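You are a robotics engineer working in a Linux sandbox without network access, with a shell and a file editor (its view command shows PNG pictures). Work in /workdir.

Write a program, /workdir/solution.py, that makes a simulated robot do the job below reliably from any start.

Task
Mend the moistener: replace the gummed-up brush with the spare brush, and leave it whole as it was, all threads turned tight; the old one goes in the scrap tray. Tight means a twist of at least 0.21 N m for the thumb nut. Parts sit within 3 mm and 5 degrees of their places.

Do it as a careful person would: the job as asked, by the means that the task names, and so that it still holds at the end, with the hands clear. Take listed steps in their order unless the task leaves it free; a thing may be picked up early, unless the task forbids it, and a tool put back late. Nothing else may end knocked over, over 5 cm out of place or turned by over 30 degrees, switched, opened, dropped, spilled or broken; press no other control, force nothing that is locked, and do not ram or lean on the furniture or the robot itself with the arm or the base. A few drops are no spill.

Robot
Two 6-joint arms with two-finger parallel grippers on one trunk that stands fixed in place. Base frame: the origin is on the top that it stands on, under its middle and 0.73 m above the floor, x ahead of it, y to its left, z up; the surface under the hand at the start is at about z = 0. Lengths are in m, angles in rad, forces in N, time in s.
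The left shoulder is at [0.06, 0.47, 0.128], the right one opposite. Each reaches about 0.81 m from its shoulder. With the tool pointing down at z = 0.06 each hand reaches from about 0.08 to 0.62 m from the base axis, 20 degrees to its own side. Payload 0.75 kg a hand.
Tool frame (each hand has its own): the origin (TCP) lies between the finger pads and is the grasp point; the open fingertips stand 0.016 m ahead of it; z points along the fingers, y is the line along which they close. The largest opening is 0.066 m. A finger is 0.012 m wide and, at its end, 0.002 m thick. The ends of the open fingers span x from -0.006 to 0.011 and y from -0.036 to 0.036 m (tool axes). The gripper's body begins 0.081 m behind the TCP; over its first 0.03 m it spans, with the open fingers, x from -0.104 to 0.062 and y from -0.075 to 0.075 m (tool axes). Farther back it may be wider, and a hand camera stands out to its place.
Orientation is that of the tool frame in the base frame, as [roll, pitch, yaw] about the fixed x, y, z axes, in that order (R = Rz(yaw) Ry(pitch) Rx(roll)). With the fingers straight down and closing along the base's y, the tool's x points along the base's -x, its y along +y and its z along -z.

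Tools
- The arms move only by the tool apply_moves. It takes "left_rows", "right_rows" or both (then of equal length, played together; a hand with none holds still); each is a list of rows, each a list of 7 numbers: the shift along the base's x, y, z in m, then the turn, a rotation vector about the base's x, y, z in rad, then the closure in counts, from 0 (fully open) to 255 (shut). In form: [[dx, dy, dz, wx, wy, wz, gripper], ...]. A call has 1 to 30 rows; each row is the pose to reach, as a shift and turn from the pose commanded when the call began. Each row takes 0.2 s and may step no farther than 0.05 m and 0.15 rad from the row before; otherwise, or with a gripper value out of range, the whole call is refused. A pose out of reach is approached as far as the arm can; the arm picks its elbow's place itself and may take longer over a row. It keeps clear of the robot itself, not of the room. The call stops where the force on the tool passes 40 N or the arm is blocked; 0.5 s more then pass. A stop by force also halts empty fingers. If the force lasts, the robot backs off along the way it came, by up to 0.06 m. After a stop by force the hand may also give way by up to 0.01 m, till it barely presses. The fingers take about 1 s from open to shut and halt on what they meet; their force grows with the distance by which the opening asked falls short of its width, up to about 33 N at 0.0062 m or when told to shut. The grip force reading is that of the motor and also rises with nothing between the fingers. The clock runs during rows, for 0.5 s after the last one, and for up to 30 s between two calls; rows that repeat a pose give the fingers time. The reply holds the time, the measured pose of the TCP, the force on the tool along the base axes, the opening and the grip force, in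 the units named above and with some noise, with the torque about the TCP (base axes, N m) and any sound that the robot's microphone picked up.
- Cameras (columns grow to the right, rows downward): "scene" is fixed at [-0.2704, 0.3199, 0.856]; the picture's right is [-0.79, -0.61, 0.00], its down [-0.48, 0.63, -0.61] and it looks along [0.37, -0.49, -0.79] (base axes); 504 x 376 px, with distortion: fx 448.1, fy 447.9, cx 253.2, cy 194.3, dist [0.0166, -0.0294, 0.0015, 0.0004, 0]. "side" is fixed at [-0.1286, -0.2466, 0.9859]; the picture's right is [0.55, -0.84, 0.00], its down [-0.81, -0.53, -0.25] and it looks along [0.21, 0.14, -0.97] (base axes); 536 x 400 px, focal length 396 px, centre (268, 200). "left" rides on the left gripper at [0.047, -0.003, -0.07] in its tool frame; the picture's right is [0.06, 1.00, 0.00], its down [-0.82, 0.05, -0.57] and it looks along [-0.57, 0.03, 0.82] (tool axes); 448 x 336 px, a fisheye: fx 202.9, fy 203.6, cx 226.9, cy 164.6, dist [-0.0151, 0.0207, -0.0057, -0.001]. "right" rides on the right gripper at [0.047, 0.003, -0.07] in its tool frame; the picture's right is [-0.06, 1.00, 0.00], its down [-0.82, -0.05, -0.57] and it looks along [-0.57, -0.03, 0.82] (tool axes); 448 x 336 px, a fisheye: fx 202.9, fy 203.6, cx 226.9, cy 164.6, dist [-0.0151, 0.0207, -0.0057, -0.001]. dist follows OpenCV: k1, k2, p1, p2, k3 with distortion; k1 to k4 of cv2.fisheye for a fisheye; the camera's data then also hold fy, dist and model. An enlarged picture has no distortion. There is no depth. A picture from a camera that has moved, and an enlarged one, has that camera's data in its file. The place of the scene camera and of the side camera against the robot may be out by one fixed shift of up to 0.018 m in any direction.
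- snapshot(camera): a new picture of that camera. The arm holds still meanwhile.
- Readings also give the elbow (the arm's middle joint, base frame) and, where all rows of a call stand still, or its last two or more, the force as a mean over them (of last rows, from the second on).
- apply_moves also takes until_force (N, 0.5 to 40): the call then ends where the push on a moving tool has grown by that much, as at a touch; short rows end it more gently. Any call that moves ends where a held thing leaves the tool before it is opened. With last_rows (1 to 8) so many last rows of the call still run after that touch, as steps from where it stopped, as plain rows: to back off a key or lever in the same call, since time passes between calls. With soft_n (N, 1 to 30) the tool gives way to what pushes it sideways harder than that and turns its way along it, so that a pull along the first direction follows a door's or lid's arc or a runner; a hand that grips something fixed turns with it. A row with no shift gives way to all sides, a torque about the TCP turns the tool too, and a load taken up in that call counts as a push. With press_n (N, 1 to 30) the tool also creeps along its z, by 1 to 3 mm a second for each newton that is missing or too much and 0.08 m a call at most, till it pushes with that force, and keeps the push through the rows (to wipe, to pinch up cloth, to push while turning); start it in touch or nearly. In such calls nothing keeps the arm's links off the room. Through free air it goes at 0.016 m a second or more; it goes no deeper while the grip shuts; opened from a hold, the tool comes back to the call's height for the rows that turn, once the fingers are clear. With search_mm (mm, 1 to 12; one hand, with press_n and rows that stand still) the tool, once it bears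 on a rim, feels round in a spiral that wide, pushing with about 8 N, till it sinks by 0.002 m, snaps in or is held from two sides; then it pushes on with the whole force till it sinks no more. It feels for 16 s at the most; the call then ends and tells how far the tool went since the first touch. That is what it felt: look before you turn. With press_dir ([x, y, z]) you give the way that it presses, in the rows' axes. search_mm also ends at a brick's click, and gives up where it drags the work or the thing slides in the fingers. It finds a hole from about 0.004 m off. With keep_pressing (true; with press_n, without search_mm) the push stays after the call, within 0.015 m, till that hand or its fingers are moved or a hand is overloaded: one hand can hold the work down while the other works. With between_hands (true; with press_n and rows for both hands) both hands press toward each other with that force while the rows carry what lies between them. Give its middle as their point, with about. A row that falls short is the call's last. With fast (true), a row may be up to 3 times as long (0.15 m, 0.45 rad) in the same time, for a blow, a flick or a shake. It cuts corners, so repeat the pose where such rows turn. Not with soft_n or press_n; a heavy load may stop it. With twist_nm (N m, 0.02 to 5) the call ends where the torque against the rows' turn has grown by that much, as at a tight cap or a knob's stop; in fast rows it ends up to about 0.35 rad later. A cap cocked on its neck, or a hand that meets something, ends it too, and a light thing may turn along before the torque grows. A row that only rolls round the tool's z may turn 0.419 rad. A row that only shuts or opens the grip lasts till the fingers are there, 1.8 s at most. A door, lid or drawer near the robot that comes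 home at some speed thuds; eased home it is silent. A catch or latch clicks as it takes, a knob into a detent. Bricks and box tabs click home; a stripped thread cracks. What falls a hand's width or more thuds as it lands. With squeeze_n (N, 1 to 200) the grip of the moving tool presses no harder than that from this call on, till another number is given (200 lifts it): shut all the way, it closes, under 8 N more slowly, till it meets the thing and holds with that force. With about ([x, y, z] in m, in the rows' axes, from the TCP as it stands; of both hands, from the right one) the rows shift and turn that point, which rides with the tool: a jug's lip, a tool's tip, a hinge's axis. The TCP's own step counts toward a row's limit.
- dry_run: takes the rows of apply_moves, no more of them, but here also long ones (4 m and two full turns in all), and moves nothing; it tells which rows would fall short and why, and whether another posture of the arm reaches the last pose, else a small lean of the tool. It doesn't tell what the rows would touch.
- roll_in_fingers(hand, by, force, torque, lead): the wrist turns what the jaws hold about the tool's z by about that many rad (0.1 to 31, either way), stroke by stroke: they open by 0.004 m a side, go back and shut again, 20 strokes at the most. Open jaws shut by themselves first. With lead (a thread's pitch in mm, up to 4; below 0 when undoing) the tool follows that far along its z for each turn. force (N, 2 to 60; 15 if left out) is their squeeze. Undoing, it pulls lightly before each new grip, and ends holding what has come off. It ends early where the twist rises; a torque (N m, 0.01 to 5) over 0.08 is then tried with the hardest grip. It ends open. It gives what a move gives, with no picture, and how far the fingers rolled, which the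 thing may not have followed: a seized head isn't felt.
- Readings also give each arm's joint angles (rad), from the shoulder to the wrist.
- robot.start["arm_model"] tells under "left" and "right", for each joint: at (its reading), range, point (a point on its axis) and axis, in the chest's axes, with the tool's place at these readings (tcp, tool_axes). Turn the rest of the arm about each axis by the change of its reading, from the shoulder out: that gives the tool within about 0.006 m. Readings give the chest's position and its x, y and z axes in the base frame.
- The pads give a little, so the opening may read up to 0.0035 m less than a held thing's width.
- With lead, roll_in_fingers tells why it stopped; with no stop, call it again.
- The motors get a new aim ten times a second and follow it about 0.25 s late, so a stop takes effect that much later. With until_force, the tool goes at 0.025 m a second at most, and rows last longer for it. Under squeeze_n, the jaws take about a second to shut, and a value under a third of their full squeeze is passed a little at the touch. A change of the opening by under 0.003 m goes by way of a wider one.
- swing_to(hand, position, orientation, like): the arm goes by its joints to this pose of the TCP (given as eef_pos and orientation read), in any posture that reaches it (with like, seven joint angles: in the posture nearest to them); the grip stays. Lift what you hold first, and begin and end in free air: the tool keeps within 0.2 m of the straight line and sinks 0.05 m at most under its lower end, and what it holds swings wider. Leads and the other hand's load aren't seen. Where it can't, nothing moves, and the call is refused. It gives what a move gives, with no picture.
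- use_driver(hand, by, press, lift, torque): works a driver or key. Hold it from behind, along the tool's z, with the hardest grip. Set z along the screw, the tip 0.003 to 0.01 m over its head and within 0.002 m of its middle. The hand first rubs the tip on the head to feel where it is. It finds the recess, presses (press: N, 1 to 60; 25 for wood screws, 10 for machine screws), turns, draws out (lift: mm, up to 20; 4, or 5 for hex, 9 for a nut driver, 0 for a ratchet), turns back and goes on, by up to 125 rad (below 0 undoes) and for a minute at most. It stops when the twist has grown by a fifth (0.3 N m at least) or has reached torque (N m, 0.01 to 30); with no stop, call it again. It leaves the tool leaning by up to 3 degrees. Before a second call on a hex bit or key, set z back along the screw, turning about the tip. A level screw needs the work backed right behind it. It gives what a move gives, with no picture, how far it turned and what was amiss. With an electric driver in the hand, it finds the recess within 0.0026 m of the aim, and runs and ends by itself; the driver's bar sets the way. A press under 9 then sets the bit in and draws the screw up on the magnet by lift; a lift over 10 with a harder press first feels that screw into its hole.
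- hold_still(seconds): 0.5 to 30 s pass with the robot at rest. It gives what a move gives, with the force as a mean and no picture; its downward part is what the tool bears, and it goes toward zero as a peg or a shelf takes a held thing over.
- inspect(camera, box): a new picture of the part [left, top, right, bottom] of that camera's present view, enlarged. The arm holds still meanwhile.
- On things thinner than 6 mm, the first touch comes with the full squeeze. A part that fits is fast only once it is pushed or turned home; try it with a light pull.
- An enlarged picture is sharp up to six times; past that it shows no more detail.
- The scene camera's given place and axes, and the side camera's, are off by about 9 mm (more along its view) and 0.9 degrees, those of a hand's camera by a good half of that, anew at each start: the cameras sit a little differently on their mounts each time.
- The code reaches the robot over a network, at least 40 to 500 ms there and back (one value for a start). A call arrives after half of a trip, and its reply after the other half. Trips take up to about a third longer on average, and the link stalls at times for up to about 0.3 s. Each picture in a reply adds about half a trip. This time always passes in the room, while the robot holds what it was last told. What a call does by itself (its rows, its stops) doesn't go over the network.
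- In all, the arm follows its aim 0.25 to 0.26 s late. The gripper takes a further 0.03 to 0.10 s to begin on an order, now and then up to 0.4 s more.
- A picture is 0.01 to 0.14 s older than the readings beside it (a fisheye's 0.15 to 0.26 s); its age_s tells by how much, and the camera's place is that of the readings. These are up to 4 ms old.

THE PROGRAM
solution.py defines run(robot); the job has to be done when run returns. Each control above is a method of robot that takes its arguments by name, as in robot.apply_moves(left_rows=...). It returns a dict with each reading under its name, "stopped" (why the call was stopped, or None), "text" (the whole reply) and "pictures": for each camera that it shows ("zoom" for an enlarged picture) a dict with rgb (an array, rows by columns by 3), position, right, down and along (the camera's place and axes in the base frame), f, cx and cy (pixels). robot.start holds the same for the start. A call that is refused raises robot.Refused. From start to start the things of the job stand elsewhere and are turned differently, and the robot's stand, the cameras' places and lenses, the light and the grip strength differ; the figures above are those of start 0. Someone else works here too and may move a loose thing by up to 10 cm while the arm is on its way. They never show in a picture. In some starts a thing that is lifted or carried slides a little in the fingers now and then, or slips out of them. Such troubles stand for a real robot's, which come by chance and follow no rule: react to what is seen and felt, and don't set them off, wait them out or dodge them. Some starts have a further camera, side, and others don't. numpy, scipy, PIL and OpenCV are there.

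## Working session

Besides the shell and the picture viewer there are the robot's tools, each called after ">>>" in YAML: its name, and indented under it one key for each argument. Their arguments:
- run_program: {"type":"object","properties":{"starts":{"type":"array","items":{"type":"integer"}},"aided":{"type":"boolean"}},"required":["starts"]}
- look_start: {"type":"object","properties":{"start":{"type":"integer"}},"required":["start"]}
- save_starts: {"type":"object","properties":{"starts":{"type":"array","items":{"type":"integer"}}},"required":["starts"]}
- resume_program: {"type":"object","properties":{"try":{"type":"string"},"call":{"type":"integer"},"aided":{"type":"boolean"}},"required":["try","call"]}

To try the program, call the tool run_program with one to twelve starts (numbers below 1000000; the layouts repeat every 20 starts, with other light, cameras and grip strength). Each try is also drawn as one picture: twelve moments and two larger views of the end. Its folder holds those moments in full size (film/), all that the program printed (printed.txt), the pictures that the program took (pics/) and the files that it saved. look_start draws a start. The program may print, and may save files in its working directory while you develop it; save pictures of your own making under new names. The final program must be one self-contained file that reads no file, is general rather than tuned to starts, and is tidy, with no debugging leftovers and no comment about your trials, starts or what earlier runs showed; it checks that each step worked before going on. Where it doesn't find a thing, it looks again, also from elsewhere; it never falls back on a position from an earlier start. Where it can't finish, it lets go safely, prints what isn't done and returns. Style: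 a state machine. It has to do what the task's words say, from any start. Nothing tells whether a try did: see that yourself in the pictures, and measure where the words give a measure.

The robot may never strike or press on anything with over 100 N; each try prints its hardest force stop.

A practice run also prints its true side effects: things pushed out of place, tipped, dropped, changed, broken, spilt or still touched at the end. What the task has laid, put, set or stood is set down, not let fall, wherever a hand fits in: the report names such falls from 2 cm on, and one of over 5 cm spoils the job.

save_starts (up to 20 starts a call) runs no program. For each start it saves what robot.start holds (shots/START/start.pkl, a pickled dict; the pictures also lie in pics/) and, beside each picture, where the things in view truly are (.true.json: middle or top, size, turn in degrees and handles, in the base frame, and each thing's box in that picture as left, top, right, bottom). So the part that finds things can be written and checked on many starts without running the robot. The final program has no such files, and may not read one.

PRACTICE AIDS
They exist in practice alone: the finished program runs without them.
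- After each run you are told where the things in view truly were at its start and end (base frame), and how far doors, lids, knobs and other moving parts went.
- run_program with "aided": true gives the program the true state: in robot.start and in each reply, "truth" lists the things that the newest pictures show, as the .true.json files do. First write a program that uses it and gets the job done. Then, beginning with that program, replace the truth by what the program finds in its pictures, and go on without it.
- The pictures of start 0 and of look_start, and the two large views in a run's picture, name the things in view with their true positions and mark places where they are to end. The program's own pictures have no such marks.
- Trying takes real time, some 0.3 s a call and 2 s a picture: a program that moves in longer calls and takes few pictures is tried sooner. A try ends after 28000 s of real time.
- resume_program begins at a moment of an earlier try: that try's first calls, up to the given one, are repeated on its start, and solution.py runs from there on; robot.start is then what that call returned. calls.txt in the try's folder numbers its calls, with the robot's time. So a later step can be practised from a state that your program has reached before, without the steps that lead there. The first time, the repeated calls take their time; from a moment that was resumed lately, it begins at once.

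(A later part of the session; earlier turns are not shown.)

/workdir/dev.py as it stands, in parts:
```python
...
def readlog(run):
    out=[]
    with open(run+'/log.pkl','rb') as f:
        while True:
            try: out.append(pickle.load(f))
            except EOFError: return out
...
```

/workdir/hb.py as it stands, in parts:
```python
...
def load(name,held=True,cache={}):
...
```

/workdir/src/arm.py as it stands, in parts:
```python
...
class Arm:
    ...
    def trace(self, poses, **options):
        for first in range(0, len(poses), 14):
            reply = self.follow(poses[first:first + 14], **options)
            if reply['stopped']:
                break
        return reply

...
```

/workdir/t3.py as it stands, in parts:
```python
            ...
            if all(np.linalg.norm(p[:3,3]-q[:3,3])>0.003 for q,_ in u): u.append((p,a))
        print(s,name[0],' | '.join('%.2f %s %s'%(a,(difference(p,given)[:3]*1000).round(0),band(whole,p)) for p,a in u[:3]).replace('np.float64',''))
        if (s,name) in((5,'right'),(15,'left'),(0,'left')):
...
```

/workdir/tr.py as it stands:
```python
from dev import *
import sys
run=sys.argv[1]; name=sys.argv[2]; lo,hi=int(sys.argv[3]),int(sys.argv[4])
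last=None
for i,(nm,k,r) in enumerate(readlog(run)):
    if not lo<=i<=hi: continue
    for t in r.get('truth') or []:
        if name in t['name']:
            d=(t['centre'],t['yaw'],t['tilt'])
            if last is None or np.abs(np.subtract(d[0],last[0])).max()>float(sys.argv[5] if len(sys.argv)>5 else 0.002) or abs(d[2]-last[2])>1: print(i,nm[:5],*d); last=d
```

```bash
cd /workdir && awk '$1>=120' runs/021_start21/trace.txt | grep -v ' feel ' | sed 's/np.float64//g' | cut -c1-150 | head -90
```

```text
124 saw thumb nut 0.734 [-0.5  0.   2. ] [ 1.6  0.5 -1.4]
124 == park_nut real 401 cpu 46
126 INJECT ('nut', 'park', 0.6)
129 == search_nut real 417 cpu 47
136 candidate thumb nut 0.576 [ 0.081 -0.111 -0.02 ] 2.96 3.09
141 confirm thumb nut 0.693 [ 0.095 -0.115  0.011] 2.94 3.13 [((0.84), (3.13)), ((1.05), (3.13)), ((0.29), (1.67)), ((0.31), (1.67)), ((0.33), (2.01))
141      truth [0.098, -0.12, 0.013] 166 180
141 == park_nut real 475 cpu 64
141 chose thumb nut right 5 5.66 [ 0.122 -0.23   0.014] 0.00614 1.57
149 saw thumb nut 0.624 [-2.4  4.5  2.2] [ 26.   15.7 -20.2]
152 saw thumb nut 0.585 [-0.511  0.384 -0.161] [11.5  8.8 90.4]
163 took thumb nut 0.0267 [-0.1  1.7 -0.7] [-2.8 -0.4 -8. ]
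169 saw thumb nut 0.714 [0.267 0.45  0.583] [ -0.6 -15.6   1. ]
175 saw thumb nut 0.741 [ 0.211  0.013 -0.268] [-0.8 -1.6  2.4]
177 set down 18.7
179 == search_nut real 574 cpu 77
187 candidate thumb nut 0.349 [ 0.066 -0.227 -0.038] -1.34 1.59
191 confirm thumb nut 0.64 [ 0.07  -0.228  0.013] -3.11 3.13 [((1.0), (3.13)), ((1.03), (3.13)), ((0.32), (1.64)), ((0.18), (1.66)), ((0.28), (1.92)),
191      truth [0.074, -0.236, 0.013] 50 180
191 == park_nut real 641 cpu 99
191 chose thumb nut right 6 5.77 [ 0.11  -0.278  0.014] 1.58 1.57
196 saw thumb nut 0.684 [-0.4 -1.4 -0.6] [  4.1  13.3 -18.5]
199 saw thumb nut 0.645 [-1.1  1.1 -1.5] [ -4.  -29.1  11.2]
213 took thumb nut 0.0269 [ 1.1  1.9 -0. ] [-4.7  2.1 -3.4]
218 saw thumb nut 0.787 [ 0.1  0.  -1.9] [ -0.6 -37.5   1.5]
222 saw thumb nut 0.756 [ 0.114  0.009 -0.082] [-0.8  9.1  1.9]
231 set down -1.86
233 == search_nut real 756 cpu 114
237 candidate thumb nut 0.859 [ 0.106 -0.293 -0.003] 0.0154 1.42
241 confirm thumb nut 0.801 [ 0.104 -0.289  0.015] -1.56 1.62 [((0.91), (1.39)), ((1.13), (1.46)), ((0.92), (1.4)), ((1.14), (1.46)), ((0.84), (1.38))
241      truth [0.106, -0.295, 0.014] 1 90
241 == park_nut real 817 cpu 133
241 chose thumb nut right 5 5.37 [ 0.15  -0.238  0.014] 1.58 1.57
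246 saw thumb nut 0.59 [-1.4 -2.9 -7.5] [-10.3   1.    0.5]
249 saw thumb nut 0.607 [ 0.4 -0.4 -1.9] [-14.6   3.    0.8]
260 took thumb nut 0.0265 [-0.957 -0.332 -0.529] [-3.2 -1.5  1. ]
266 saw thumb nut 0.804 [ 1.  -0.3 -6.1] [-0.1  5.8  0.8]
270 saw thumb nut 0.793 [-0.187 -0.043  0.276] [-0.2 -7.3  0.5]
278 set down -2.8
280 == search_nut real 894 cpu 137
284 candidate thumb nut 0.762 [ 0.152 -0.253  0.003] 3.12 1.54
288 confirm thumb nut 0.837 [ 0.151 -0.25   0.015] -0.241 1.62 [((0.85), (1.39)), ((1.15), (1.46)), ((0.87), (1.4)), ((1.08), (1.47)), ((0.79), (1.6))
288      truth [0.152, -0.256, 0.014] 0 90
288 == park_nut real 956 cpu 154
288 chose thumb nut right 4 5.15 [ 0.2  -0.29  0.  ] -0.779 0
295 saw thumb nut 0.755 [0.7 0.7 1.2] [-20.4 -11.1 -10. ]
298 saw thumb nut 0.762 [ 0.262 -0.119 -0.175] [-5.  -9.1 -0.9]
308 == search_nut real 996 cpu 156
314 candidate thumb nut 0.821 [ 0.152 -0.254  0.004] -0.019 1.46
318 confirm thumb nut 0.796 [ 0.151 -0.25   0.015] -0.835 1.63 [((0.85), (1.58)), ((1.15), (1.62)), ((0.8), (1.48)), ((1.11), (1.48)), ((0.76), (1.6))
318      truth [0.152, -0.256, 0.014] 0 90
318 == park_nut real 1053 cpu 172
318 chose thumb nut right 4 4.94 [ 0.15 -0.19  0.  ] 1.58 0
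325 saw thumb nut 0.686 [1.5 0.5 1.3] [-14.1  -6.4  10. ]
328 saw thumb nut 0.693 [-0.019 -0.25   0.077] [-5.1  2.2  6.3]
339 == search_nut real 1088 cpu 174
345 candidate thumb nut 0.745 [ 0.152 -0.254  0.005] -0.0073 1.44
349 confirm thumb nut 0.757 [ 0.151 -0.251  0.015] -0.00756 1.48 [((0.68), (1.47)), ((1.14), (1.48)), ((0.91), (1.58)), ((1.01), (1.59)), ((0.7), (1.5
349      truth [0.152, -0.256, 0.014] 0 90
349 == park_nut real 1152 cpu 191
349 chose thumb nut right 4 4.65 [ 0.2  -0.29  0.  ] -0.779 0
355 saw thumb nut 0.645 [0.6 2.  0.4] [31.   7.6 59.9]
358 saw thumb nut 0.349 [ 0.2  3.3 -3.6] [ -1.6  -0.1 -36.5]
358 == search_nut real 1181 cpu 193
364 candidate thumb nut 0.856 [ 0.152 -0.254  0.001] -0.011 1.43
368 confirm thumb nut 0.765 [ 0.151 -0.25   0.015] -2.46 1.61 [((0.89), (1.58)), ((1.19), (1.61)), ((0.78), (1.51)), ((1.05), (1.47)), ((0.86), (1.57)
368      truth [0.152, -0.256, 0.014] 0 90
368 == park_nut real 1238 cpu 210
368 chose thumb nut right 6 5.6 [ 0.15  -0.178  0.014] 1.58 1.57
374 saw thumb nut 0.704 [-1.8 -2.1 -4.7] [-11.9  13.2 -18.7]
377 saw thumb nut 0.601 [ 0.9 -1.7 -3.2] [26.4  2.4  8.9]
390 took thumb nut 0.0267 [ 0.3 -1.1 -1. ] [ 0.7 -2.2  1.6]
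396 saw thumb nut 0.723 [-0.  -0.2 -4.6] [ 0.4 21.5 -0.4]
400 saw thumb nut 0.738 [-0.043 -0.036  0.101] [ 0.1 -3.9 -0.1]
409 set down -3.73
411 == search_nut real 1317 cpu 215
416 candidate thumb nut 0.825 [ 0.155 -0.193 -0.009] -0.0385 1.4
420 confirm thumb nut 0.827 [ 0.152 -0.19   0.014] -2.71 1.61 [((0.97), (1.4)), ((1.12), (1.45)), ((0.86), (1.57)), ((1.15), (1.6)), ((0.89), (1.6)), 
420      truth [0.153, -0.196, 0.014] -1 90
420 == finish_nut real 1362 cpu 231
```

```bash
cd /workdir && awk '$1>=255' runs/021_start28/trace.txt | grep -v ' feel ' | sed 's/np.float64//g' | cut -c1-170 | head -60
```

```text
257 saw spare brush 0.766 [ 1.9 -0.2 -5.3] [ -7.6 -24.1  -2.3]
258 INJECT ('spare', 'seat', 1.0)
261 == search_spare real 761 cpu 79
269 candidate spare brush 0.0875 [ 0.49  -0.045 -0.027] 1.76 0.0408
269 candidate spare brush 0.0721 [ 0.51  -0.044 -0.033] -1.35 1.54
269 candidate spare brush 0.0671 [ 0.519 -0.069 -0.063] 0.68 1.5
269 candidate spare brush 0.0523 [ 0.519 -0.044 -0.039] -1.8 1.62
271 candidate spare brush 0.284 [ 0.571 -0.032 -0.084] -0.356 0.157
271 == search_spare real 817 cpu 97
276 candidate spare brush 0.572 [ 0.294 -0.074 -0.002] -0.00387 0.176
280 confirm spare brush 0.561 [ 0.299 -0.065  0.037] -0.017 0.0573 [((0.83), (0.06)), ((0.89), (0.06)), ((0.71), (0.26)), ((0.77), (0.34)), ((0.61), (0.24)), ((0.67), (0.
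280      truth [0.304, -0.05, 0.057] -90 26
280 == park_spare real 874 cpu 112
280 chose spare brush right 9 1.2 [ 0.18 -0.07  0.  ] -0.00959 0
284 saw spare brush 0.55 [ 0.016 -0.773  0.085] [ 0.4  1.6 -3.8]
287 saw spare brush 0.5 [-1.5 -1.  -1.2] [ 1.9 -0.6 34.8]
299 == search_spare real 921 cpu 116
307 candidate spare brush -0.0146 [ 0.499  0.388 -0.007] -0.699 1.6
307 candidate spare brush -0.0177 [ 0.501  0.428 -0.025] -0.209 1.59
307 candidate spare brush -0.0178 [ 0.507  0.469 -0.081] -1.65 1.52
307 candidate spare brush -0.018 [ 0.479  0.337 -0.008] 2.93 0.0614
310 candidate spare brush 0.289 [ 0.536 -0.007 -0.047] 2.57 0.052
310 == search_spare real 973 cpu 133
319 candidate spare brush -0.00665 [0.428 0.307 0.007] -0.608 0.42
319 candidate spare brush -0.00813 [ 0.501  0.398 -0.009] -0.692 1.7
319 candidate spare brush -0.0176 [ 0.49   0.422 -0.019] -0.218 1.65
319 candidate spare brush -0.0178 [ 0.494  0.429 -0.031] 0.193 1.55
322 candidate spare brush 0.266 [ 0.569 -0.03  -0.086] 2.56 0.0216
322 == search_spare real 1034 cpu 151
331 candidate spare brush -0.00669 [0.42  0.275 0.029] -0.619 0.381
331 candidate spare brush -0.0108 [ 0.517  0.434 -0.03 ] -0.772 1.59
331 candidate spare brush -0.0176 [ 0.494  0.425 -0.024] -0.271 1.57
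331 candidate spare brush -0.0179 [ 0.512  0.525 -0.071] -2.14 1.56
334 candidate spare brush 0.295 [ 0.537 -0.008 -0.049] 2.63 0.0612
334 == search_spare real 1102 cpu 170
343 candidate spare brush 0.69 [ 0.305 -0.052  0.002] 3.12 0.0865
348 confirm spare brush 0.627 [ 0.304 -0.064  0.056] 0.0126 0.0535 [((0.9), (0.1)), ((0.88), (0.08)), ((0.87), (0.13)), ((0.79), (0.22)), ((0.46), (0.41)), ((0.5), (0.43)
348      truth [0.304, -0.05, 0.057] -90 26
348 == park_spare real 1177 cpu 188
348 chose spare brush right 0 0.635 [ 0.18 -0.07  0.  ] -0.00959 0
354 saw spare brush 0.57 [7.3 0.9 0.1] [ 23.6 -40.6 -27.3]
357 saw spare brush 0.557 [ 4.5  4.  -2.7] [ 33.2 -31.8   7.9]
371 == search_spare real 1213 cpu 191
380 candidate spare brush -0.0126 [0.422 0.292 0.018] -0.59 0.384
380 candidate spare brush -0.0177 [ 0.488  0.436 -0.027] -0.201 1.57
380 candidate spare brush -0.0178 [ 0.474  0.436 -0.038] 0.295 1.54
380 candidate spare brush -0.0179 [ 0.463  0.458 -0.053] 0.907 1.61
383 candidate spare brush 0.294 [ 0.548 -0.016 -0.061] 2.56 0.02
383 == search_spare real 1295 cpu 213
392 candidate spare brush 0.672 [ 0.296 -0.06   0.02 ] -0.021 0.178
396 confirm spare brush 0.616 [ 0.301 -0.062  0.043] -0.0261 0.0242 [((0.89), (0.13)), ((0.96), (0.02)), ((0.65), (0.36)), ((0.75), (0.42)), ((0.64), (0.25)), ((0.73), (0
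396      truth [0.304, -0.05, 0.057] -90 26
396 == park_spare real 1359 cpu 231
396 == finish_spare real 1360 cpu 232
```

```bash
cd /workdir && awk '$1>=298 && $1<=308' runs/021_start21/trace.txt | cut -c1-150 | head -14; python3 vm.py runs/021_start21 298 328 && cp pics/m.png pics/m21.png; python3 vm.py runs/021_start28 280 287 348 && cp pics/m.png pics/m28.png; cat vm.py | head -40
```

```text
298 saw thumb nut 0.762 [ 0.262 -0.119 -0.175] [-5.  -9.1 -0.9]
303 feel 79.4 76.9 [2.2 1.8 1.5] [ 9.3 -2.5 -1.7] 
304 feel 78.4 72.9 [2.3 1.4 1.1] [ 4.1 -2.6  3.4] 
305 feel 76.8 68.9 [0.9 1.2 1.2] [ 1.3 -2.7  2.7] 
306 feel 76.7 64.9 [1.  1.1 1. ] [-1.6 -3.6  3.7] 
308 == search_nut real 996 cpu 156
from cal import *
import dev
def meas(run):
    out=[]
    with open(run+'/meas.pkl','rb') as f:
        while True:
            try: out.append(pickle.load(f))
            except EOFError: return out
def unpack(p): return [Solid(*np.split(c.astype(float),2),list(MATERIALS)[m],t) for c,m,t in p]
_R={}
def views_of(run,m):
    R=_R.setdefault(run,None) or Fake(run,0); _R[run]=R
    R.n=m['n']-m['nviews']; w=View(R.snapshot()['pictures'][m['arm']],m['camera'])
    return [w]+[View(R.inspect()['pictures']['zoom'],m['camera'],w) for _ in range(m['nviews']-1)]
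def show(run,m,S=1.15):
    sol=unpack(m['solids']); sc=[(unpack(s),p) for s,p in m['scene']]; ims=[]
    for v in views_of(run,m)[:2]:
        im=overlay(v,sol,m['prior'],sc,S,(255,0,255)); im=overlay(v,sol,m['pose'],sc,S,im=im)
        cv2.putText(im,'%s %d %.2f'%(run[-8:],m['n'],m['agreement']),(5,15),0,0.5,(255,255,0)); ims.append(im)
    return ims
if __name__=='__main__':
    run=sys.argv[1]; M={m['n']:m for m in meas(run)}
    ims=[i for n in sys.argv[2:] for i in show(run,M[int(n)],1.5)]
    save(tile(ims,2))
```

View /workdir/pics/m21.png

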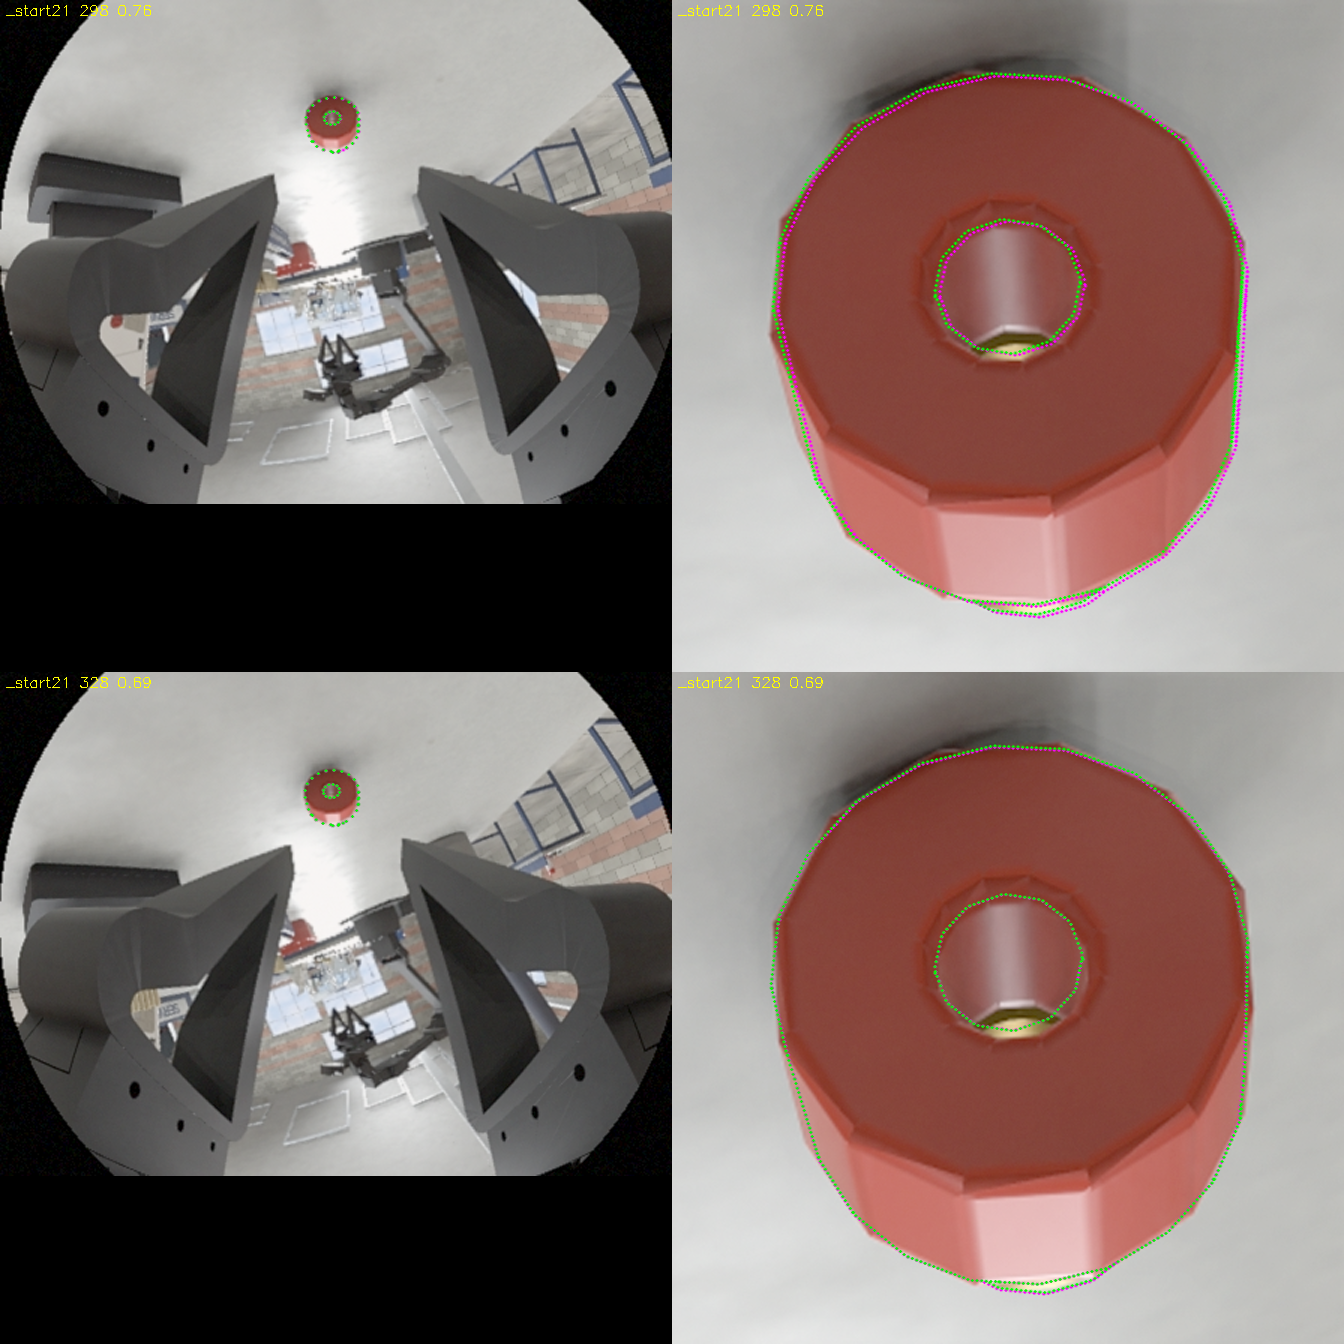

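View /workdir/pics/m28.png

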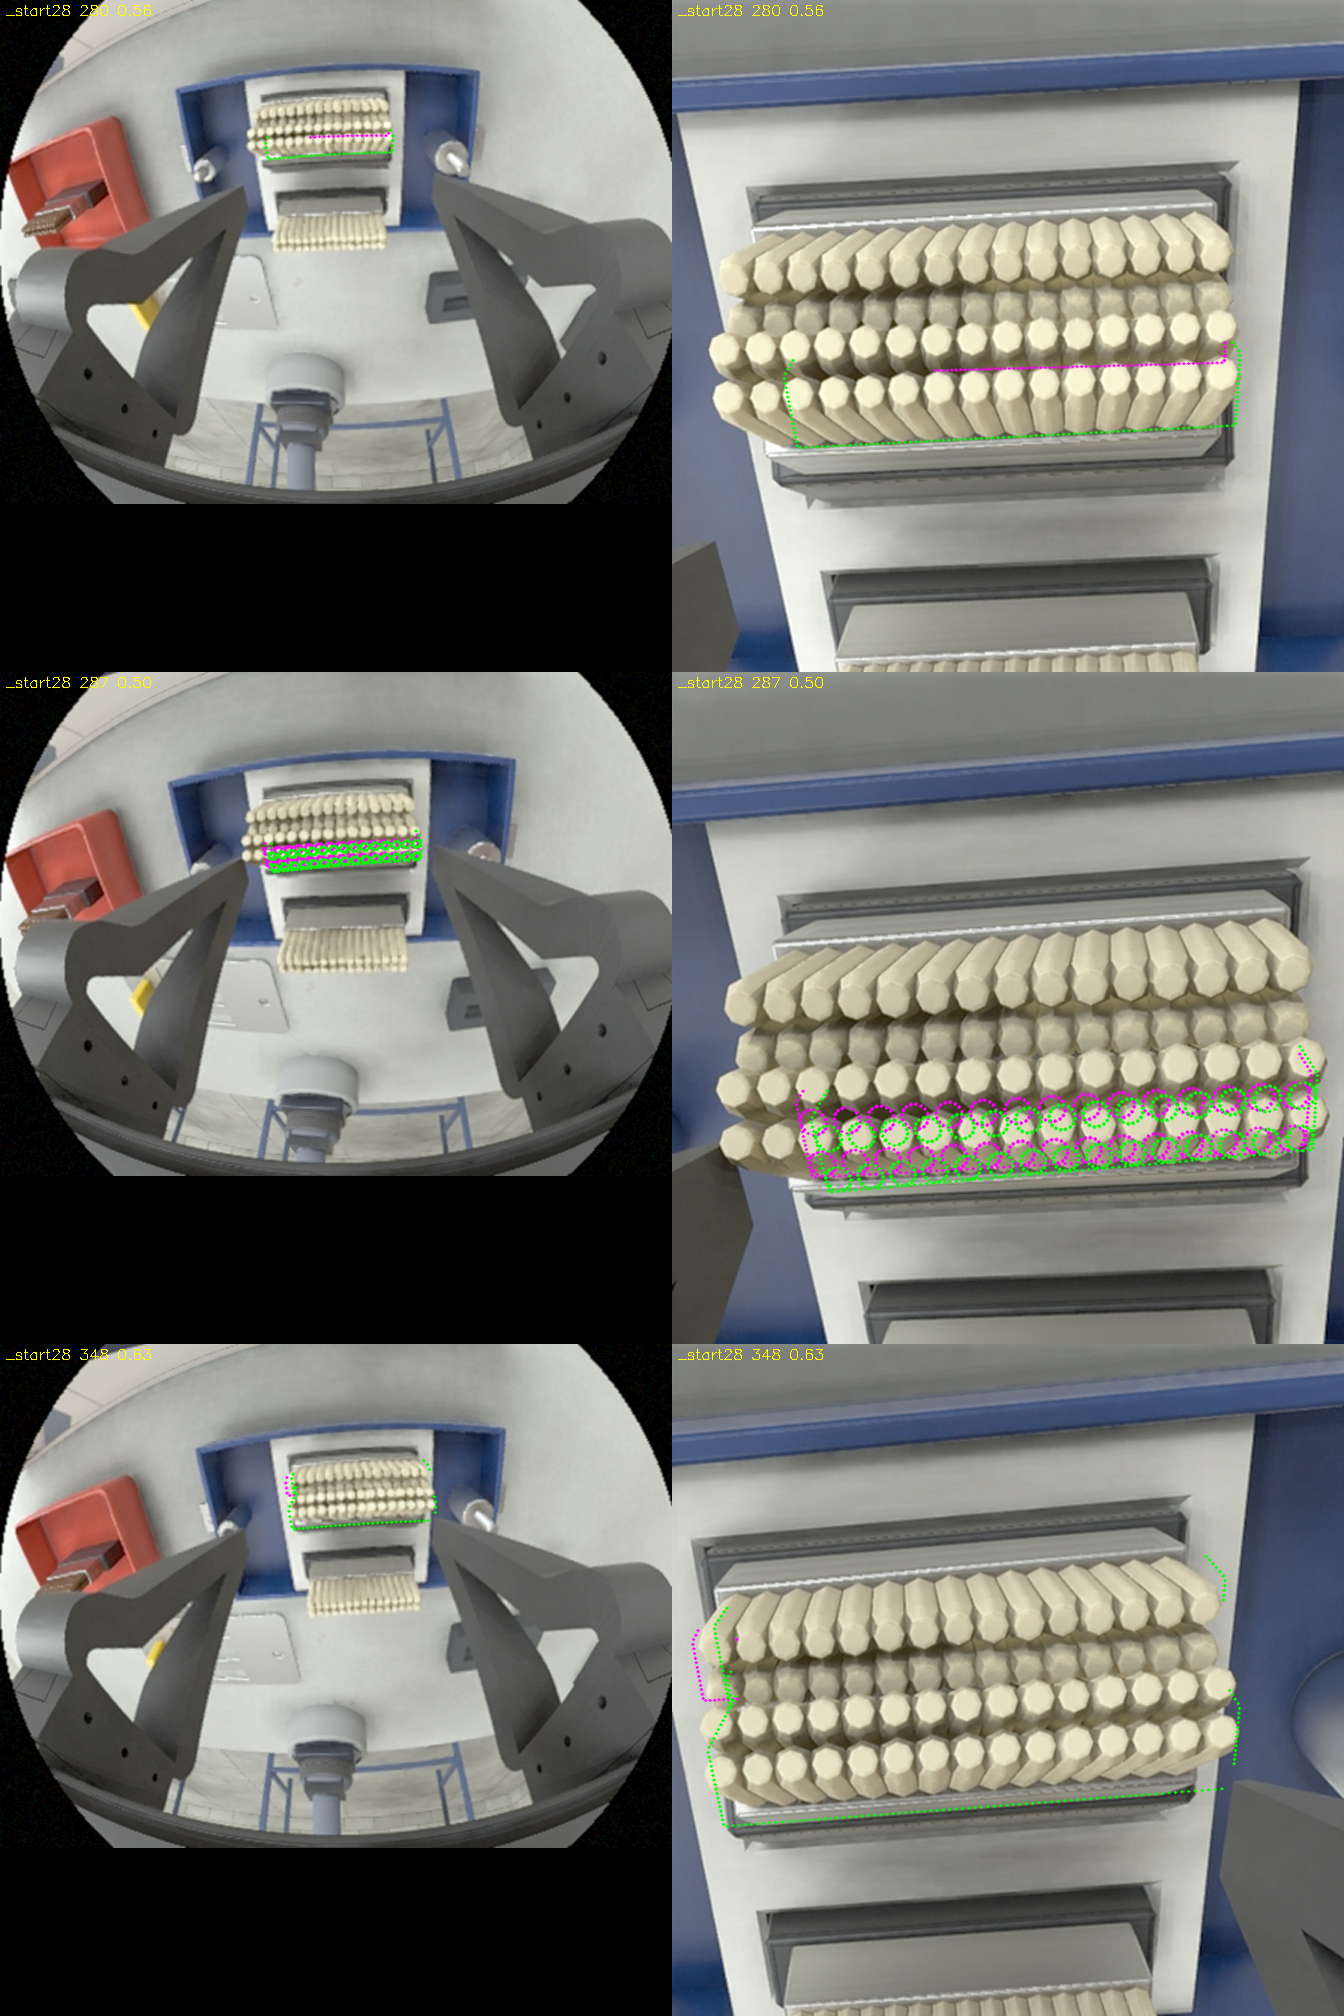

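```bash
cd /workdir && python3 - <<'E'
from dev import readlog
import numpy as np
L=readlog('runs/021_start21')
for i in (291,292,293,296,299,300,303):
    x=L[i]; r=x[2]
    if x[0]!='apply_moves': print(i,x[0]); continue
    print(i,len(x[1].get('right_rows',[])),np.round(r['right_eef_pos'],3),np.round(r['right_joint angles'],2),np.round(r['right_force'],0),r['stopped'],'|',[l for l in r['text'].split('\n') if ':' not in l[:22] or 'short' in l or 'note' in l][:2])
print(np.array(L[0][2]['arm_model']['right']['range']).round(2).tolist())
E
awk '$1>=230 && $1<=560' runs/021_start25/trace.txt | grep -v ' feel ' | sed 's/np.float64//g' | cut -c1-130 | head -42
```

```text
291 3 [ 0.163 -0.322  0.174] [ 0.06 -0.75  0.    2.57  0.79  1.48 -1.58] [8. 2. 3.] None | ["right joints allow a turn about the tool's z of: [4.538, -1.396]"]
292 8 [ 0.155 -0.326  0.074] [ 0.03 -0.49  0.    2.83  0.87  1.18 -1.99] [-1. -3.  7.] None | ["right hand out of reach, approached as far as the arm can: row 8 (row 8: the arm would meet the robot's body; short by 0.011 m and 0.0 rad)", "right joints allow a turn about the tool's z of: [1.047, -0.175]"]
293 1 [ 0.155 -0.326  0.074] [ 0.03 -0.49  0.    2.83  0.87  1.18 -1.99] [-1.  1.  4.] None | ["right joints allow a turn about the tool's z of: [1.047, -0.175]"]
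296 4 [ 0.155 -0.326  0.073] [ 0.03 -0.48  0.    2.83  0.87  1.18 -1.99] [-3.  0.  6.] None | ["right hand out of reach, approached as far as the arm can: row 1 (row 1: the arm would meet the robot's body; short by 0.011 m and 0.017 rad)", "right joints allow a turn about the tool's z of: [1.047, -0.175]"]
299 4 [ 0.154 -0.326  0.073] [ 0.03 -0.48  0.    2.83  0.87  1.18 -2.  ] [-3. -1.  4.] None | ["right hand out of reach, approached as far as the arm can: row 1 (row 1: the arm would meet the robot's body; short by 0.011 m and 0.017 rad)", "right joints allow a turn about the tool's z of: [1.047, -0.175]"]
300 4 [ 0.154 -0.326  0.073] [ 0.03 -0.48  0.    2.83  0.87  1.18 -2.  ] [-4. -1.  5.] None | ["right hand out of reach, approached as far as the arm can: row 1 (row 1: the arm would meet the robot's body; short by 0.011 m and 0.017 rad)", "right joints allow a turn about the tool's z of: [1.047, -0.175]"]
303 1 [ 0.159 -0.324  0.072] [ 0.06 -0.52  0.    2.84  0.89  1.12 -1.99] [ 9. -2. -2.] None | ["right joints allow a turn about the tool's z of: [1.047, -0.175]"]
[[-3.05, 3.05], [-1.82, 1.22], [0.0, 0.0], [0.03, 3.11], [-3.05, 3.05], [-1.83, 2.2], [-3.05, 3.05]]
231 saw brush stand 0.779 [-3.2 -1.3 -5. ] [-0.2  1.4 -2.1]
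234 saw brush stand 0.693 [-0.9 -3.2  2.1] [-11.6 -12.1   1.2]
246 took spare brush 0.0119 [-0.229 -0.621 -0.957] [ 1.6 -2.   2.6]
252 saw spare brush 0.743 [ 2.9 -0.1 -5.5] [ -3.4 -33.    5.1]
258 saw moistener 0.805 [2.8 6.3 1.7] [-0.5 -2.5  5.8]
260 saw spare brush 0.733 [-0.231  0.017  0.081] [ 2.9 -5.3 -0.8]
277 saw moistener 0.78 [-1.  -3.   0.6] [ 1.1  3.  -3.4]
279 saw spare brush 0.717 [ 0.044  0.255 -0.134] [-4.  -2.3 -0.7]
288 saw spare brush 0.708 [ 0.074  0.24  -0.067] [-5.6  0.8 -3.7]
288 inserted [-0.7  0.4 21.5 11.3  1.1  2.2]
295 saw moistener 0.607 [1.7 3.  0.5] [ 9.4 -8.1  8.6]
297 saw spare brush 0.756 [-0.136 -0.416  0.161] [13.2  0.4  5.5]
313 saw moistener 0.651 [-1.9 -5.4 -1.4] [-19.4   6.4  -7.9]
315 saw spare brush 0.695 [-1.   0.6  5.2] [-11.8  20.7   1.6]
326 saw spare brush 0.746 [ 1.6 -0.5  1.8] [ 10.1 -44.1  -3.2]
326 inserted [-0.7 -0.6 18.7 43.  -8.6  4. ]
332 saw moistener 0.784 [ 3.9 13.   4.5] [27.1 -3.6  7. ]
334 saw spare brush 0.767 [-0.371 -0.107  0.117] [  4.5 -10.2   1.6]
341 saw spare brush 0.74 [ 0.308 -0.042 -0.193] [2.7 8.2 1.1]
341 inserted [  2.8  10.2  92.8  57.7 -25.2  -3.1]
345 saw moistener 0.555 [-0.   1.9 -5. ] [-21.6   1.7  -5.5]
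347 saw spare brush 0.751 [-0.401  0.039  0.173] [ -1.2 -12.4   0.7]
354 saw spare brush 0.724 [ 0.365 -0.029 -0.112] [ 2.  13.7 -0.3]
354 inserted [  1.1  -0.4  81.7  17.8 -13.3  -5. ]
359 saw moistener 0.672 [ 1.  -2.1  4.7] [ 0.1 -0.9  3.5]
361 saw spare brush 0.748 [-0.296  0.018  0.166] [ 0.1 -7.9  1.8]
369 saw spare brush 0.711 [ 0.271 -0.02  -0.212] [-0.8  7.7 -4.4]
369 inserted [  0.9   7.7  77.7  58.7 -14.1   1.8]
376 saw moistener 0.607 [ 0.6 -0.3 -2.5] [-0.1 -9.2  3.6]
378 saw spare brush 0.751 [-0.295  0.03   0.195] [ 0.6 -7.7  3.2]
389 saw moistener 0.601 [-3.2 -5.7 -1. ] [-8.4 22.1 -6.6]
391 saw spare brush 0.742 [0.005 0.066 0.06 ] [-4.9  1.1 -0.6]
405 saw spare brush 0.591 [-0.072  0.324  0.543] [-7.4 77.2 -8.5]
405 inserted [ -3.3  -6.    9.5 -82.7   7.2   8.9]
410 saw moistener 0.651 [0.6 2.  0.8] [-5.4 -9.2  2.5]
412 saw spare brush 0.56 [ 1.1 -0.2 -1. ] [ 7.6 16.8  2.8]
421 saw spare brush 0.533 [-0.071 -0.086  0.178] [0.4 2.1 0.4]
421 inserted [  3.2   8.3  76.2  28.8 -12.9   1.1]
427 saw moistener 0.445 [1.  0.9 2.4] [ 3.9  0.  -0. ]
429 saw spare brush 0.54 [ 0.064  0.018 -0.195] [-1.8 -2.1 -0.4]
442 saw spare brush 0.56 [-0.044  0.119  0.052] [-5.5  1.  -3.8]
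442 inserted [ 2.2  5.3 52.8 17.3 -2.7  4.6]
```

```bash
cd /workdir && python3 tr.py runs/021_start30 leaflet 0 700 | cut -c1-150 | head; grep '==' runs/021_start30/trace.txt | cut -c1-40 | tr '\n' ';'; echo; grep -n chose runs/021_start30/trace.txt | cut -c1-120
```

```text
0 start [0.415, -0.129, 0.133] -102.0 0
461 apply [0.425, -0.129, 0.133] -100.0 0
0 == survey real 0 cpu 0;10 == search_moistener real 28 cpu 4;17 == sweep real 67 cpu 13;48 == search_tray real 172 cpu 23;67 == search_stand real 255 cpu 36;74 == undo_nut_nut real 297 cpu 46;130 == park_nut real 484 cpu 53;145 == park_plate real 523 cpu 54;187 == scrap_gummed-up real 629 cpu 64;228 == seat_spare real 732 cpu 74;302 == seat_plate real 937 cpu 95;377 == seat_nut real 1139 cpu 113;413 == search_nut real 1225 cpu 121;420 == park_nut real 1300 cpu 139;461 == search_nut real 1391 cpu 145;471 == park_nut real 1438 cpu 160;509 == seat_nut real 1527 cpu 164;579 == tighten_nut real 1698 cpu 185;640 == finish real 1867 cpu 192;
46:145 chose keeper plate left 0 0.719 [0.33 0.22 0.  ] -0.0137 0
71:187 chose gummed-up brush left 2 0.374 [ 0.179  0.138 -0.   ] 3.13 0.0635
96:228 chose spare brush right 4 0.711 [ 0.186 -0.102  0.008] -0.0137 0
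142:302 chose keeper plate left 0 0.136 [ 0.186 -0.102  0.038] -0.0137 0
186:377 chose thumb nut right 0 0.251 [ 0.185 -0.178  0.05 ] 2.6 0
209:420 chose thumb nut right 6 7.1 [ 0.122 -0.26   0.014] -0.0137 1.57
238:471 chose thumb nut right 4 2.06 [ 0.11 -0.26  0.  ] 2.34 0
264:509 chose thumb nut right 0 0.376 [ 0.185 -0.178  0.05 ] 2.6 0
```

```bash
cd /workdir && grep chose runs/021_start25/trace.txt | cut -c1-120; awk '$1>=258 && $1<=370' runs/021_start25/trace.txt | sed 's/np.float64//g' | grep -v 'saw spare' | cut -c1-100 | head -75
```

```text
133 chose keeper plate left 0 0.676 [0.4  0.37 0.  ] 0.0072 0
176 chose gummed-up brush left 0 0.0501 [0.23  0.276 0.008] -3.13 0.0146
217 chose spare brush right 0 0.0683 [0.238 0.035 0.008] 0.0072 0
529 chose spare brush left 1 0.426 [0.238 0.035 0.008] -3.13 0
611 chose keeper plate left 0 0.0578 [0.238 0.035 0.038] 0.0072 0
654 chose thumb nut right 0 0.00911 [ 0.238 -0.041  0.05 ] 1.05 0
258 saw moistener 0.805 [2.8 6.3 1.7] [-0.5 -2.5  5.8]
265 feel 39.6 43.3 [-0.7 -2.6  0. ] [ 6.6 21.3  2.8] 
266 feel 34.5 35.6 [-0.016 -0.985  0.   ] [ 6.7 22.8  3.9] 
267 feel 30.7 30.5 [-0.074 -0.143  0.   ] [ 0.  -4.  -3.2] 
268 feel 26.3 26.5 [0.507 0.213 0.   ] [0.6 4.8 3.7] 
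269 feel 24.7 22.3 [ 0.66  -0.437  0.   ] [ 7.4 23.7  2.2] 
270 feel 22.6 18.3 [1.1 1.3 0. ] [ 5.7 15.7  3.2] 
271 feel 12.8 14.3 [-1.   1.1  0. ] [ -4.2 -15.9  -4. ] 
272 feel 12.5 8.75 [-0.986  0.753  0.   ] [ 4.5 14.7 -1.5] 
273 feel 12 4.75 [0.7 3.  0. ] [ 5.4 19.9  2.5] 
274 feel 1.14 0.753 [0.5   0.649 0.   ] [ 4.3 14.4  1.1] 
275 feel -3.8 0 [ 1.3 -1.   0. ] [ -4.8 -15.1  -1.6] 
277 saw moistener 0.78 [-1.  -3.   0.6] [ 1.1  3.  -3.4]
282 feel 34.3 37.2 [-1. -4.  0.] [2.6 9.8 2.8] 
283 feel 32.6 30.3 [-0.302 -0.087  0.   ] [ -4.4 -13.6  -3.6] 
284 feel 33.5 26.3 [-0.632  0.671  0.   ] [ 0.1 -0.4 -0.2] 
285 feel 31.3 22.3 [-1.1 -1.7  0. ] [0.8 5.  3.3] 
286 feel 29.4 18.3 [-0.383  0.087  0.   ] [-3.3 -6.4  2.2] 
288 inserted [-0.7  0.4 21.5 11.3  1.1  2.2]
291 feel 4.57 0.787 [-1.9 -2.2  0. ] [ 3.   6.5 -2.6] 
292 feel 5.63 0 [-1.8  1.6  0. ] [-3.  -8.8 -1. ] 
293 feel -2.96 -4 [-1.  -0.2  0. ] [0.2 2.3 3.3] 
295 saw moistener 0.607 [1.7 3.  0.5] [ 9.4 -8.1  8.6]
302 feel 47.1 43.6 [0.139 0.586 0.   ] [-1.2 -2.7 -4.8] 
303 feel 38.1 39.6 [-1.7 -2.2  0. ] [ 6.6 21.6  3.3] 
304 feel 38.3 34.1 [-0.675 -0.256  0.   ] [-1.4 -3.1  0. ] 
305 feel 36.7 30.1 [1.  3.5 0. ] [-1.5 -3.3 -1.5] 
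306 feel 22.2 26.1 [-0.385  0.292  0.   ] [ 4.9 16.2  3. ] 
307 feel 11.5 18.2 [-0.58  -0.558  0.   ] [0.  0.8 3.5] 
308 feel 4.5 7.45 [-0.371 -0.132  0.   ] [ 7.6 25.3  1.7] 
309 feel 5.26 0.497 [-0.222  0.421  0.   ] [ 5.4 16.4  1.7] 
310 feel 2.85 0 [1.5 4.2 0. ] [ 6.1 20.7  2.4] 
311 feel -3.66 -2.85 [0.656 0.684 0.   ] [ 8.  21.9  2.1] 
313 saw moistener 0.651 [-1.9 -5.4 -1.4] [-19.4   6.4  -7.9]
319 feel 37.7 37.8 [ 0.229 -0.098  0.   ] [-0.6 -3.7  2.1] 
320 feel 32.4 33.7 [-0.4 -1.4  0. ] [ 4.7 11.9  2.5] 
321 feel 28.5 28.4 [-1.7 -1.   0. ] [ -5.3 -15.   -2.3] 
322 feel 28.6 24.4 [-1.6 -0.8  0. ] [ -5.1 -12.9   2.7] 
323 feel 28.4 20.4 [-1.6 -0.9  0. ] [ 1.   3.4 14.2] 
326 inserted [-0.7 -0.6 18.7 43.  -8.6  4. ]
329 feel 4.85 7.8 [-1.8 -1.9  0. ] [ 5.1 16.6  0.5] 
330 feel 0.677 0.846 [-2.1 -2.2  0. ] [ 5.5 17.1  2. ] 
332 saw moistener 0.784 [ 3.9 13.   4.5] [27.1 -3.6  7. ]
339 feel 58.7 19.2 [1.7 8.3 0. ] [-1.  -4.4  1. ] 
341 inserted [  2.8  10.2  92.8  57.7 -25.2  -3.1]
345 saw moistener 0.555 [-0.   1.9 -5. ] [-21.6   1.7  -5.5]
352 feel 47.6 32 [ 0.575 -0.628  0.   ] [-1.9 -2.4  1.6] 
354 inserted [  1.1  -0.4  81.7  17.8 -13.3  -5. ]
357 feel 0.486 0 [-3.6 -5.1  0. ] [ 1.9  6.3 -3.3] 
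359 saw moistener 0.672 [ 1.  -2.1  4.7] [ 0.1 -0.9  3.5]
366 feel 31 49.2 [-2.3 -9.6  0. ] [ 1.8  3.7 -2.3] 
367 feel 43.5 27 [0.3 5.7 0. ] [-1.5 -2.4 -2.3] 
369 inserted [  0.9   7.7  77.7  58.7 -14.1   1.8]
```

```bash
cd /workdir && python3 - <<'E'
from dev import readlog
import numpy as np
L=readlog('runs/021_start25')
for i in list(range(255,345)):
    x=L[i]; r=x[2]
    if x[0]=='snapshot':
        t=[t for t in r['truth'] if t['name']=='spare brush']
        if t: print(i,'truth',t[0]['centre'],t[0]['yaw'],t[0]['tilt'])
    if x[0]!='apply_moves': continue
    a='right' if 'right_rows' in x[1] else 'left'
    odd=[l[:150] for l in r['text'].split('\n') if 'short' in l]
    if odd or i%12==0: print(i,a,np.round(r[a+'_eef_pos'],3),np.round(r[a+'_joint angles'],2),np.round(r[a+'_force'],0),r['stopped'],odd)
E
```

```text
257 truth [0.237, 0.044, 0.118] -90.0 1
259 truth [0.237, 0.044, 0.119] -90.0 1
264 right [0.246 0.056 0.131] [ 1.27  0.93  0.    0.41 -0.1   1.86 -0.38] [ -4. -12.  -2.] None []
276 truth [0.242, 0.052, 0.074] -90.0 1
278 truth [0.242, 0.052, 0.073] -90.0 1
287 truth [0.241, 0.053, 0.066] -90.0 0
294 truth [0.238, 0.046, 0.12] -91.0 1
296 truth [0.238, 0.045, 0.12] -91.0 1
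300 right [0.246 0.054 0.127] [ 1.26  0.89  0.    0.49 -0.1   1.81 -0.4 ] [ 6. 16.  0.] None []
312 truth [0.242, 0.054, 0.068] -89.0 2
314 truth [0.242, 0.053, 0.068] -89.0 2
324 right [0.246 0.056 0.077] [ 1.27  0.87  0.    0.71 -0.11  1.62 -0.38] [ 1.  5. 11.] None []
325 truth [0.24, 0.05, 0.062] -90.0 2
331 truth [0.236, 0.037, 0.119] -90.0 1
333 truth [0.236, 0.038, 0.121] -90.0 1
336 right [0.244 0.053 0.132] [ 1.27  1.    0.    0.26 -0.11  1.96 -0.4 ] [-3. -8. -1.] None []
340 truth [0.241, 0.05, 0.121] -90.0 1
344 truth [0.242, 0.052, 0.124] -90.0 1
```

```bash
cd /workdir && cat cpv.py | head -20; cat > el.py <<'E'
import glob,re,sys,pickle,numpy as np
from dev import readlog
np.set_printoptions(precision=2,suppress=True,linewidth=200)
def offs(x,out):
    if isinstance(x,tuple) and x and x[0]=='@obj':
        if x[1]=='Arm': out[x[3]['name']]=x[3]['offset']
        for v in x[3].values(): offs(v,out)
    elif isinstance(x,(list,)): 
        for v in x: offs(v,out)
    return out
for run in sorted(sum((glob.glob('runs/%s_*'%p) for p in sys.argv[1:]),[])):
    T=[l.split(None,1) for l in open(run+'/trace.txt')]; L=readlog(run); st=None; rows={}
    for n,t in T:
        if t.startswith('=='): st=t.split()[1]; n0=int(n)
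        if t.startswith('chose') and st.startswith('seat'): w=t.split(); rows[st,n0]=[w[3][0]+w[4],0,9]
        if t.startswith('inserted'):
            r=rows[st,n0]; r[1]+=1; a='left' if r[0][0]=='l' else 'right'
            r[2]=min([r[2]]+[x[2][a+'_joint angles'][3] for x in L[int(n)-28:int(n)] if x[0]=='apply_moves'])
    cp=sorted(glob.glob(run+'/cp_*seat_plate*'))
    o=offs(pickle.load(open(cp[0],'rb'))[2],{}) if cp else {}
    print(run[5:].ljust(12),' '.join('%s:%s x%d e%.2f'%(k[0][5:7],*v) for k,v in rows.items() if v[1])[:70].ljust(60),o.get('right'))
E
python3 el.py 018 020 021
```

```text
from dev import *
load_src('geom','vision','fit','models','find','world','arm','job','devlog')
from dev import *
import dev
dev.trace=lambda *a:print(' '.join(fmt(x) for x in a))
def cp(run,pat):
    f=sorted(glob.glob(f'{run}/cp_*{pat}*.pkl'))[0]
    class R: start=readlog(run)[0][2]
    n,state,job=restore(f,R); return job
def chart_img(job,S=5):
    b=job.bench; im=np.zeros(b.SHAPE+(3,),np.uint8)
    im[b.bare]=(60,110,60); h=b.height; im[h>0]=np.stack([120+h*500,h*300,h*0],-1)[h>0].clip(0,255)
    r=b.relief()-h; im[r>0]=(80,80,220)
    return cv2.resize(im[::-1,::-1],None,fx=S,fy=S,interpolation=cv2.INTER_NEAREST)
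def px(b,p,S=5):
    c=(np.asarray(p)[:2]-b.ORIGIN)/b.CELL; return int((b.SHAPE[1]-.5-c[1])*S),int((b.SHAPE[0]-.5-c[0])*S)
def leaflet(run):
    for nm,k,r in readlog(run):
        for t in r.get('truth') or []:
            if t['name']=='leaflet': return t
018_start10  sp:r4 x2 e1.43 pl:l0 x1 e0.91 nu:r0 x1 e1.94                 [-0.01 -0.02  0.02  0.03 -0.02  0.  ]
018_start11  sp:r1 x1 e0.73 pl:l0 x1 e1.52 nu:r0 x1 e1.04                 [-0.02 -0.   -0.01  0.05  0.02 -0.03]
018_start12  sp:r1 x1 e1.01 pl:l0 x1 e1.66 nu:r0 x1 e1.28                 [-0.    0.03 -0.06  0.01  0.07 -0.03]
018_start13  sp:r0 x1 e1.38 pl:r0 x1 e1.11 nu:r0 x1 e1.68                 [ 0.   -0.02  0.02 -0.   -0.02 -0.  ]
018_start16  sp:r0 x1 e0.96 pl:l0 x1 e1.31 nu:r0 x2 e1.37                 [ 0.02  0.02 -0.03 -0.03 -0.01  0.06]
018_start17  sp:r0 x2 e0.81 pl:l0 x1 e1.32 nu:r0 x1 e1.39                 [ 0.01 -0.01  0.   -0.03  0.02 -0.03]
018_start18  sp:r1 x1 e0.87 pl:l1 x2 e1.74 nu:r0 x1 e1.23                 [ 0.02  0.   -0.   -0.02 -0.04  0.03]
018_start19  sp:r0 x1 e0.97 pl:l0 x1 e1.28 nu:r0 x1 e1.38                 [ 0.01  0.04 -0.08 -0.03  0.03 -0.01]
018_start3   sp:r0 x1 e1.08 pl:l0 x1 e1.45 nu:r0 x1 e1.47                 [ 0.   -0.04  0.06 -0.01 -0.02 -0.01]
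018_start5   sp:r0 x1 e0.62 pl:l0 x1 e1.65 nu:r0 x1 e1.19                 [-0.02 -0.11  0.18  0.09 -0.09  0.04]
018_start8   sp:r0 x1 e1.23 pl:r0 x1 e0.95 nu:r0 x1 e1.56                 [ 0.01 -0.03  0.06 -0.03 -0.06  0.04]
018_start9   sp:r0 x1 e1.71 pl:r0 x1 e1.48 nu:r0 x1 e1.95                 [ 0.01 -0.01  0.01 -0.02 -0.01  0.02]
020_start0   sp:r4 x1 e1.24 pl:r4 x1 e1.25 nu:r0 x1 e1.77                 [ 0.03  0.01 -0.01 -0.07  0.03  0.05]
020_start1                                                                None
020_start10  sp:r4 x1 e1.47 pl:l0 x1 e0.90                                [-0.01 -0.02  0.01  0.03 -0.01  0.  ]
020_start11  sp:r1 x1 e0.73 pl:l0 x1 e1.51 nu:r0 x1 e1.07                 [-0.02 -0.01  0.    0.05  0.02 -0.03]
020_start2   sp:r1 x1 e0.94 pl:l2 x1 e1.49 nu:r0 x2 e1.23                 [ 0.04  0.05 -0.07 -0.11  0.01  0.03]
020_start3   sp:r0 x1 e1.14 pl:l4 x1 e1.44 nu:r0 x1 e1.51                 [ 0.   -0.03  0.04 -0.01 -0.01 -0.01]
020_start4   sp:r0 x1 e1.48 pl:r0 x1 e1.24 nu:r0 x1 e1.75                 [-0.01 -0.03  0.04  0.   -0.05  0.  ]
020_start5   sp:r0 x10 e0.20 sp:r1 x1 e0.77 pl:l0 x2 e1.61 nu:r0 x1 e1.18 [-0.03 -0.1   0.16  0.09 -0.08  0.04]
020_start6   sp:r0 x1 e1.09 pl:l4 x10 e1.32 pl:l0 x10 e1.34 pl:l0 x10 e1.33 pl:l0 x [ 0.02 -0.01  0.01 -0.05 -0.05  0.07]
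020_start7   sp:l0 x1 e0.94 pl:l4 x1 e1.33 nu:r0 x1 e1.37                 [ 0.01 -0.03  0.05  0.01 -0.04  0.  ]
020_start8                                                                None
020_start9   sp:r0 x1 e1.68 pl:r0 x1 e1.49 nu:r0 x1 e1.94                 [ 0.   -0.01  0.02 -0.01 -0.01  0.01]
021_start20  sp:r4 x1 e1.23 pl:r4 x1 e1.25 nu:r0 x1 e1.79                 [ 0.03  0.01 -0.03 -0.07  0.03  0.03]
021_start21                                                               None
021_start22  sp:r1 x1 e0.96 pl:l0 x1 e1.62 nu:r0 x1 e1.29                 [ 0.04  0.04 -0.05 -0.12  0.01  0.02]
021_start23  sp:r0 x1 e1.13 pl:l0 x1 e1.44 nu:r0 x1 e1.53                 [ 0.    0.   -0.01 -0.    0.02 -0.01]
021_start24  sp:r0 x1 e1.44 pl:r0 x3 e1.14 nu:r0 x1 e1.74                 [-0.   -0.04  0.05  0.01 -0.05 -0.  ]
021_start25  sp:r0 x10 e0.20 sp:l1 x1 e1.47 nu:r0 x1 e1.16                [-0.03 -0.09  0.14  0.09 -0.08  0.02]
021_start26  sp:r0 x1 e0.98 pl:l4 x1 e1.40 nu:r0 x1 e1.50                 [ 0.02  0.01 -0.01 -0.05 -0.04  0.06]
021_start27  sp:r0 x2 e0.91 pl:l4 x1 e1.28 nu:r0 x1 e1.35                 [-0.   -0.03  0.04  0.01 -0.03 -0.  ]
021_start28                                                               None
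021_start29  sp:r0 x1 e1.69 pl:r0 x1 e1.49 nu:r0 x1 e1.94                 [ 0.   -0.01  0.02 -0.01 -0.   -0.01]
021_start30  sp:r4 x1 e1.46 pl:l0 x1 e0.93 nu:r0 x1 e2.00                 [-0.   -0.02  0.02  0.04 -0.01  0.03]
021_start31  sp:r2 x1 e0.98 pl:l0 x1 e1.52 nu:r0 x2 e1.10                 [-0.02  0.   -0.01  0.06  0.03 -0.1 ]
```

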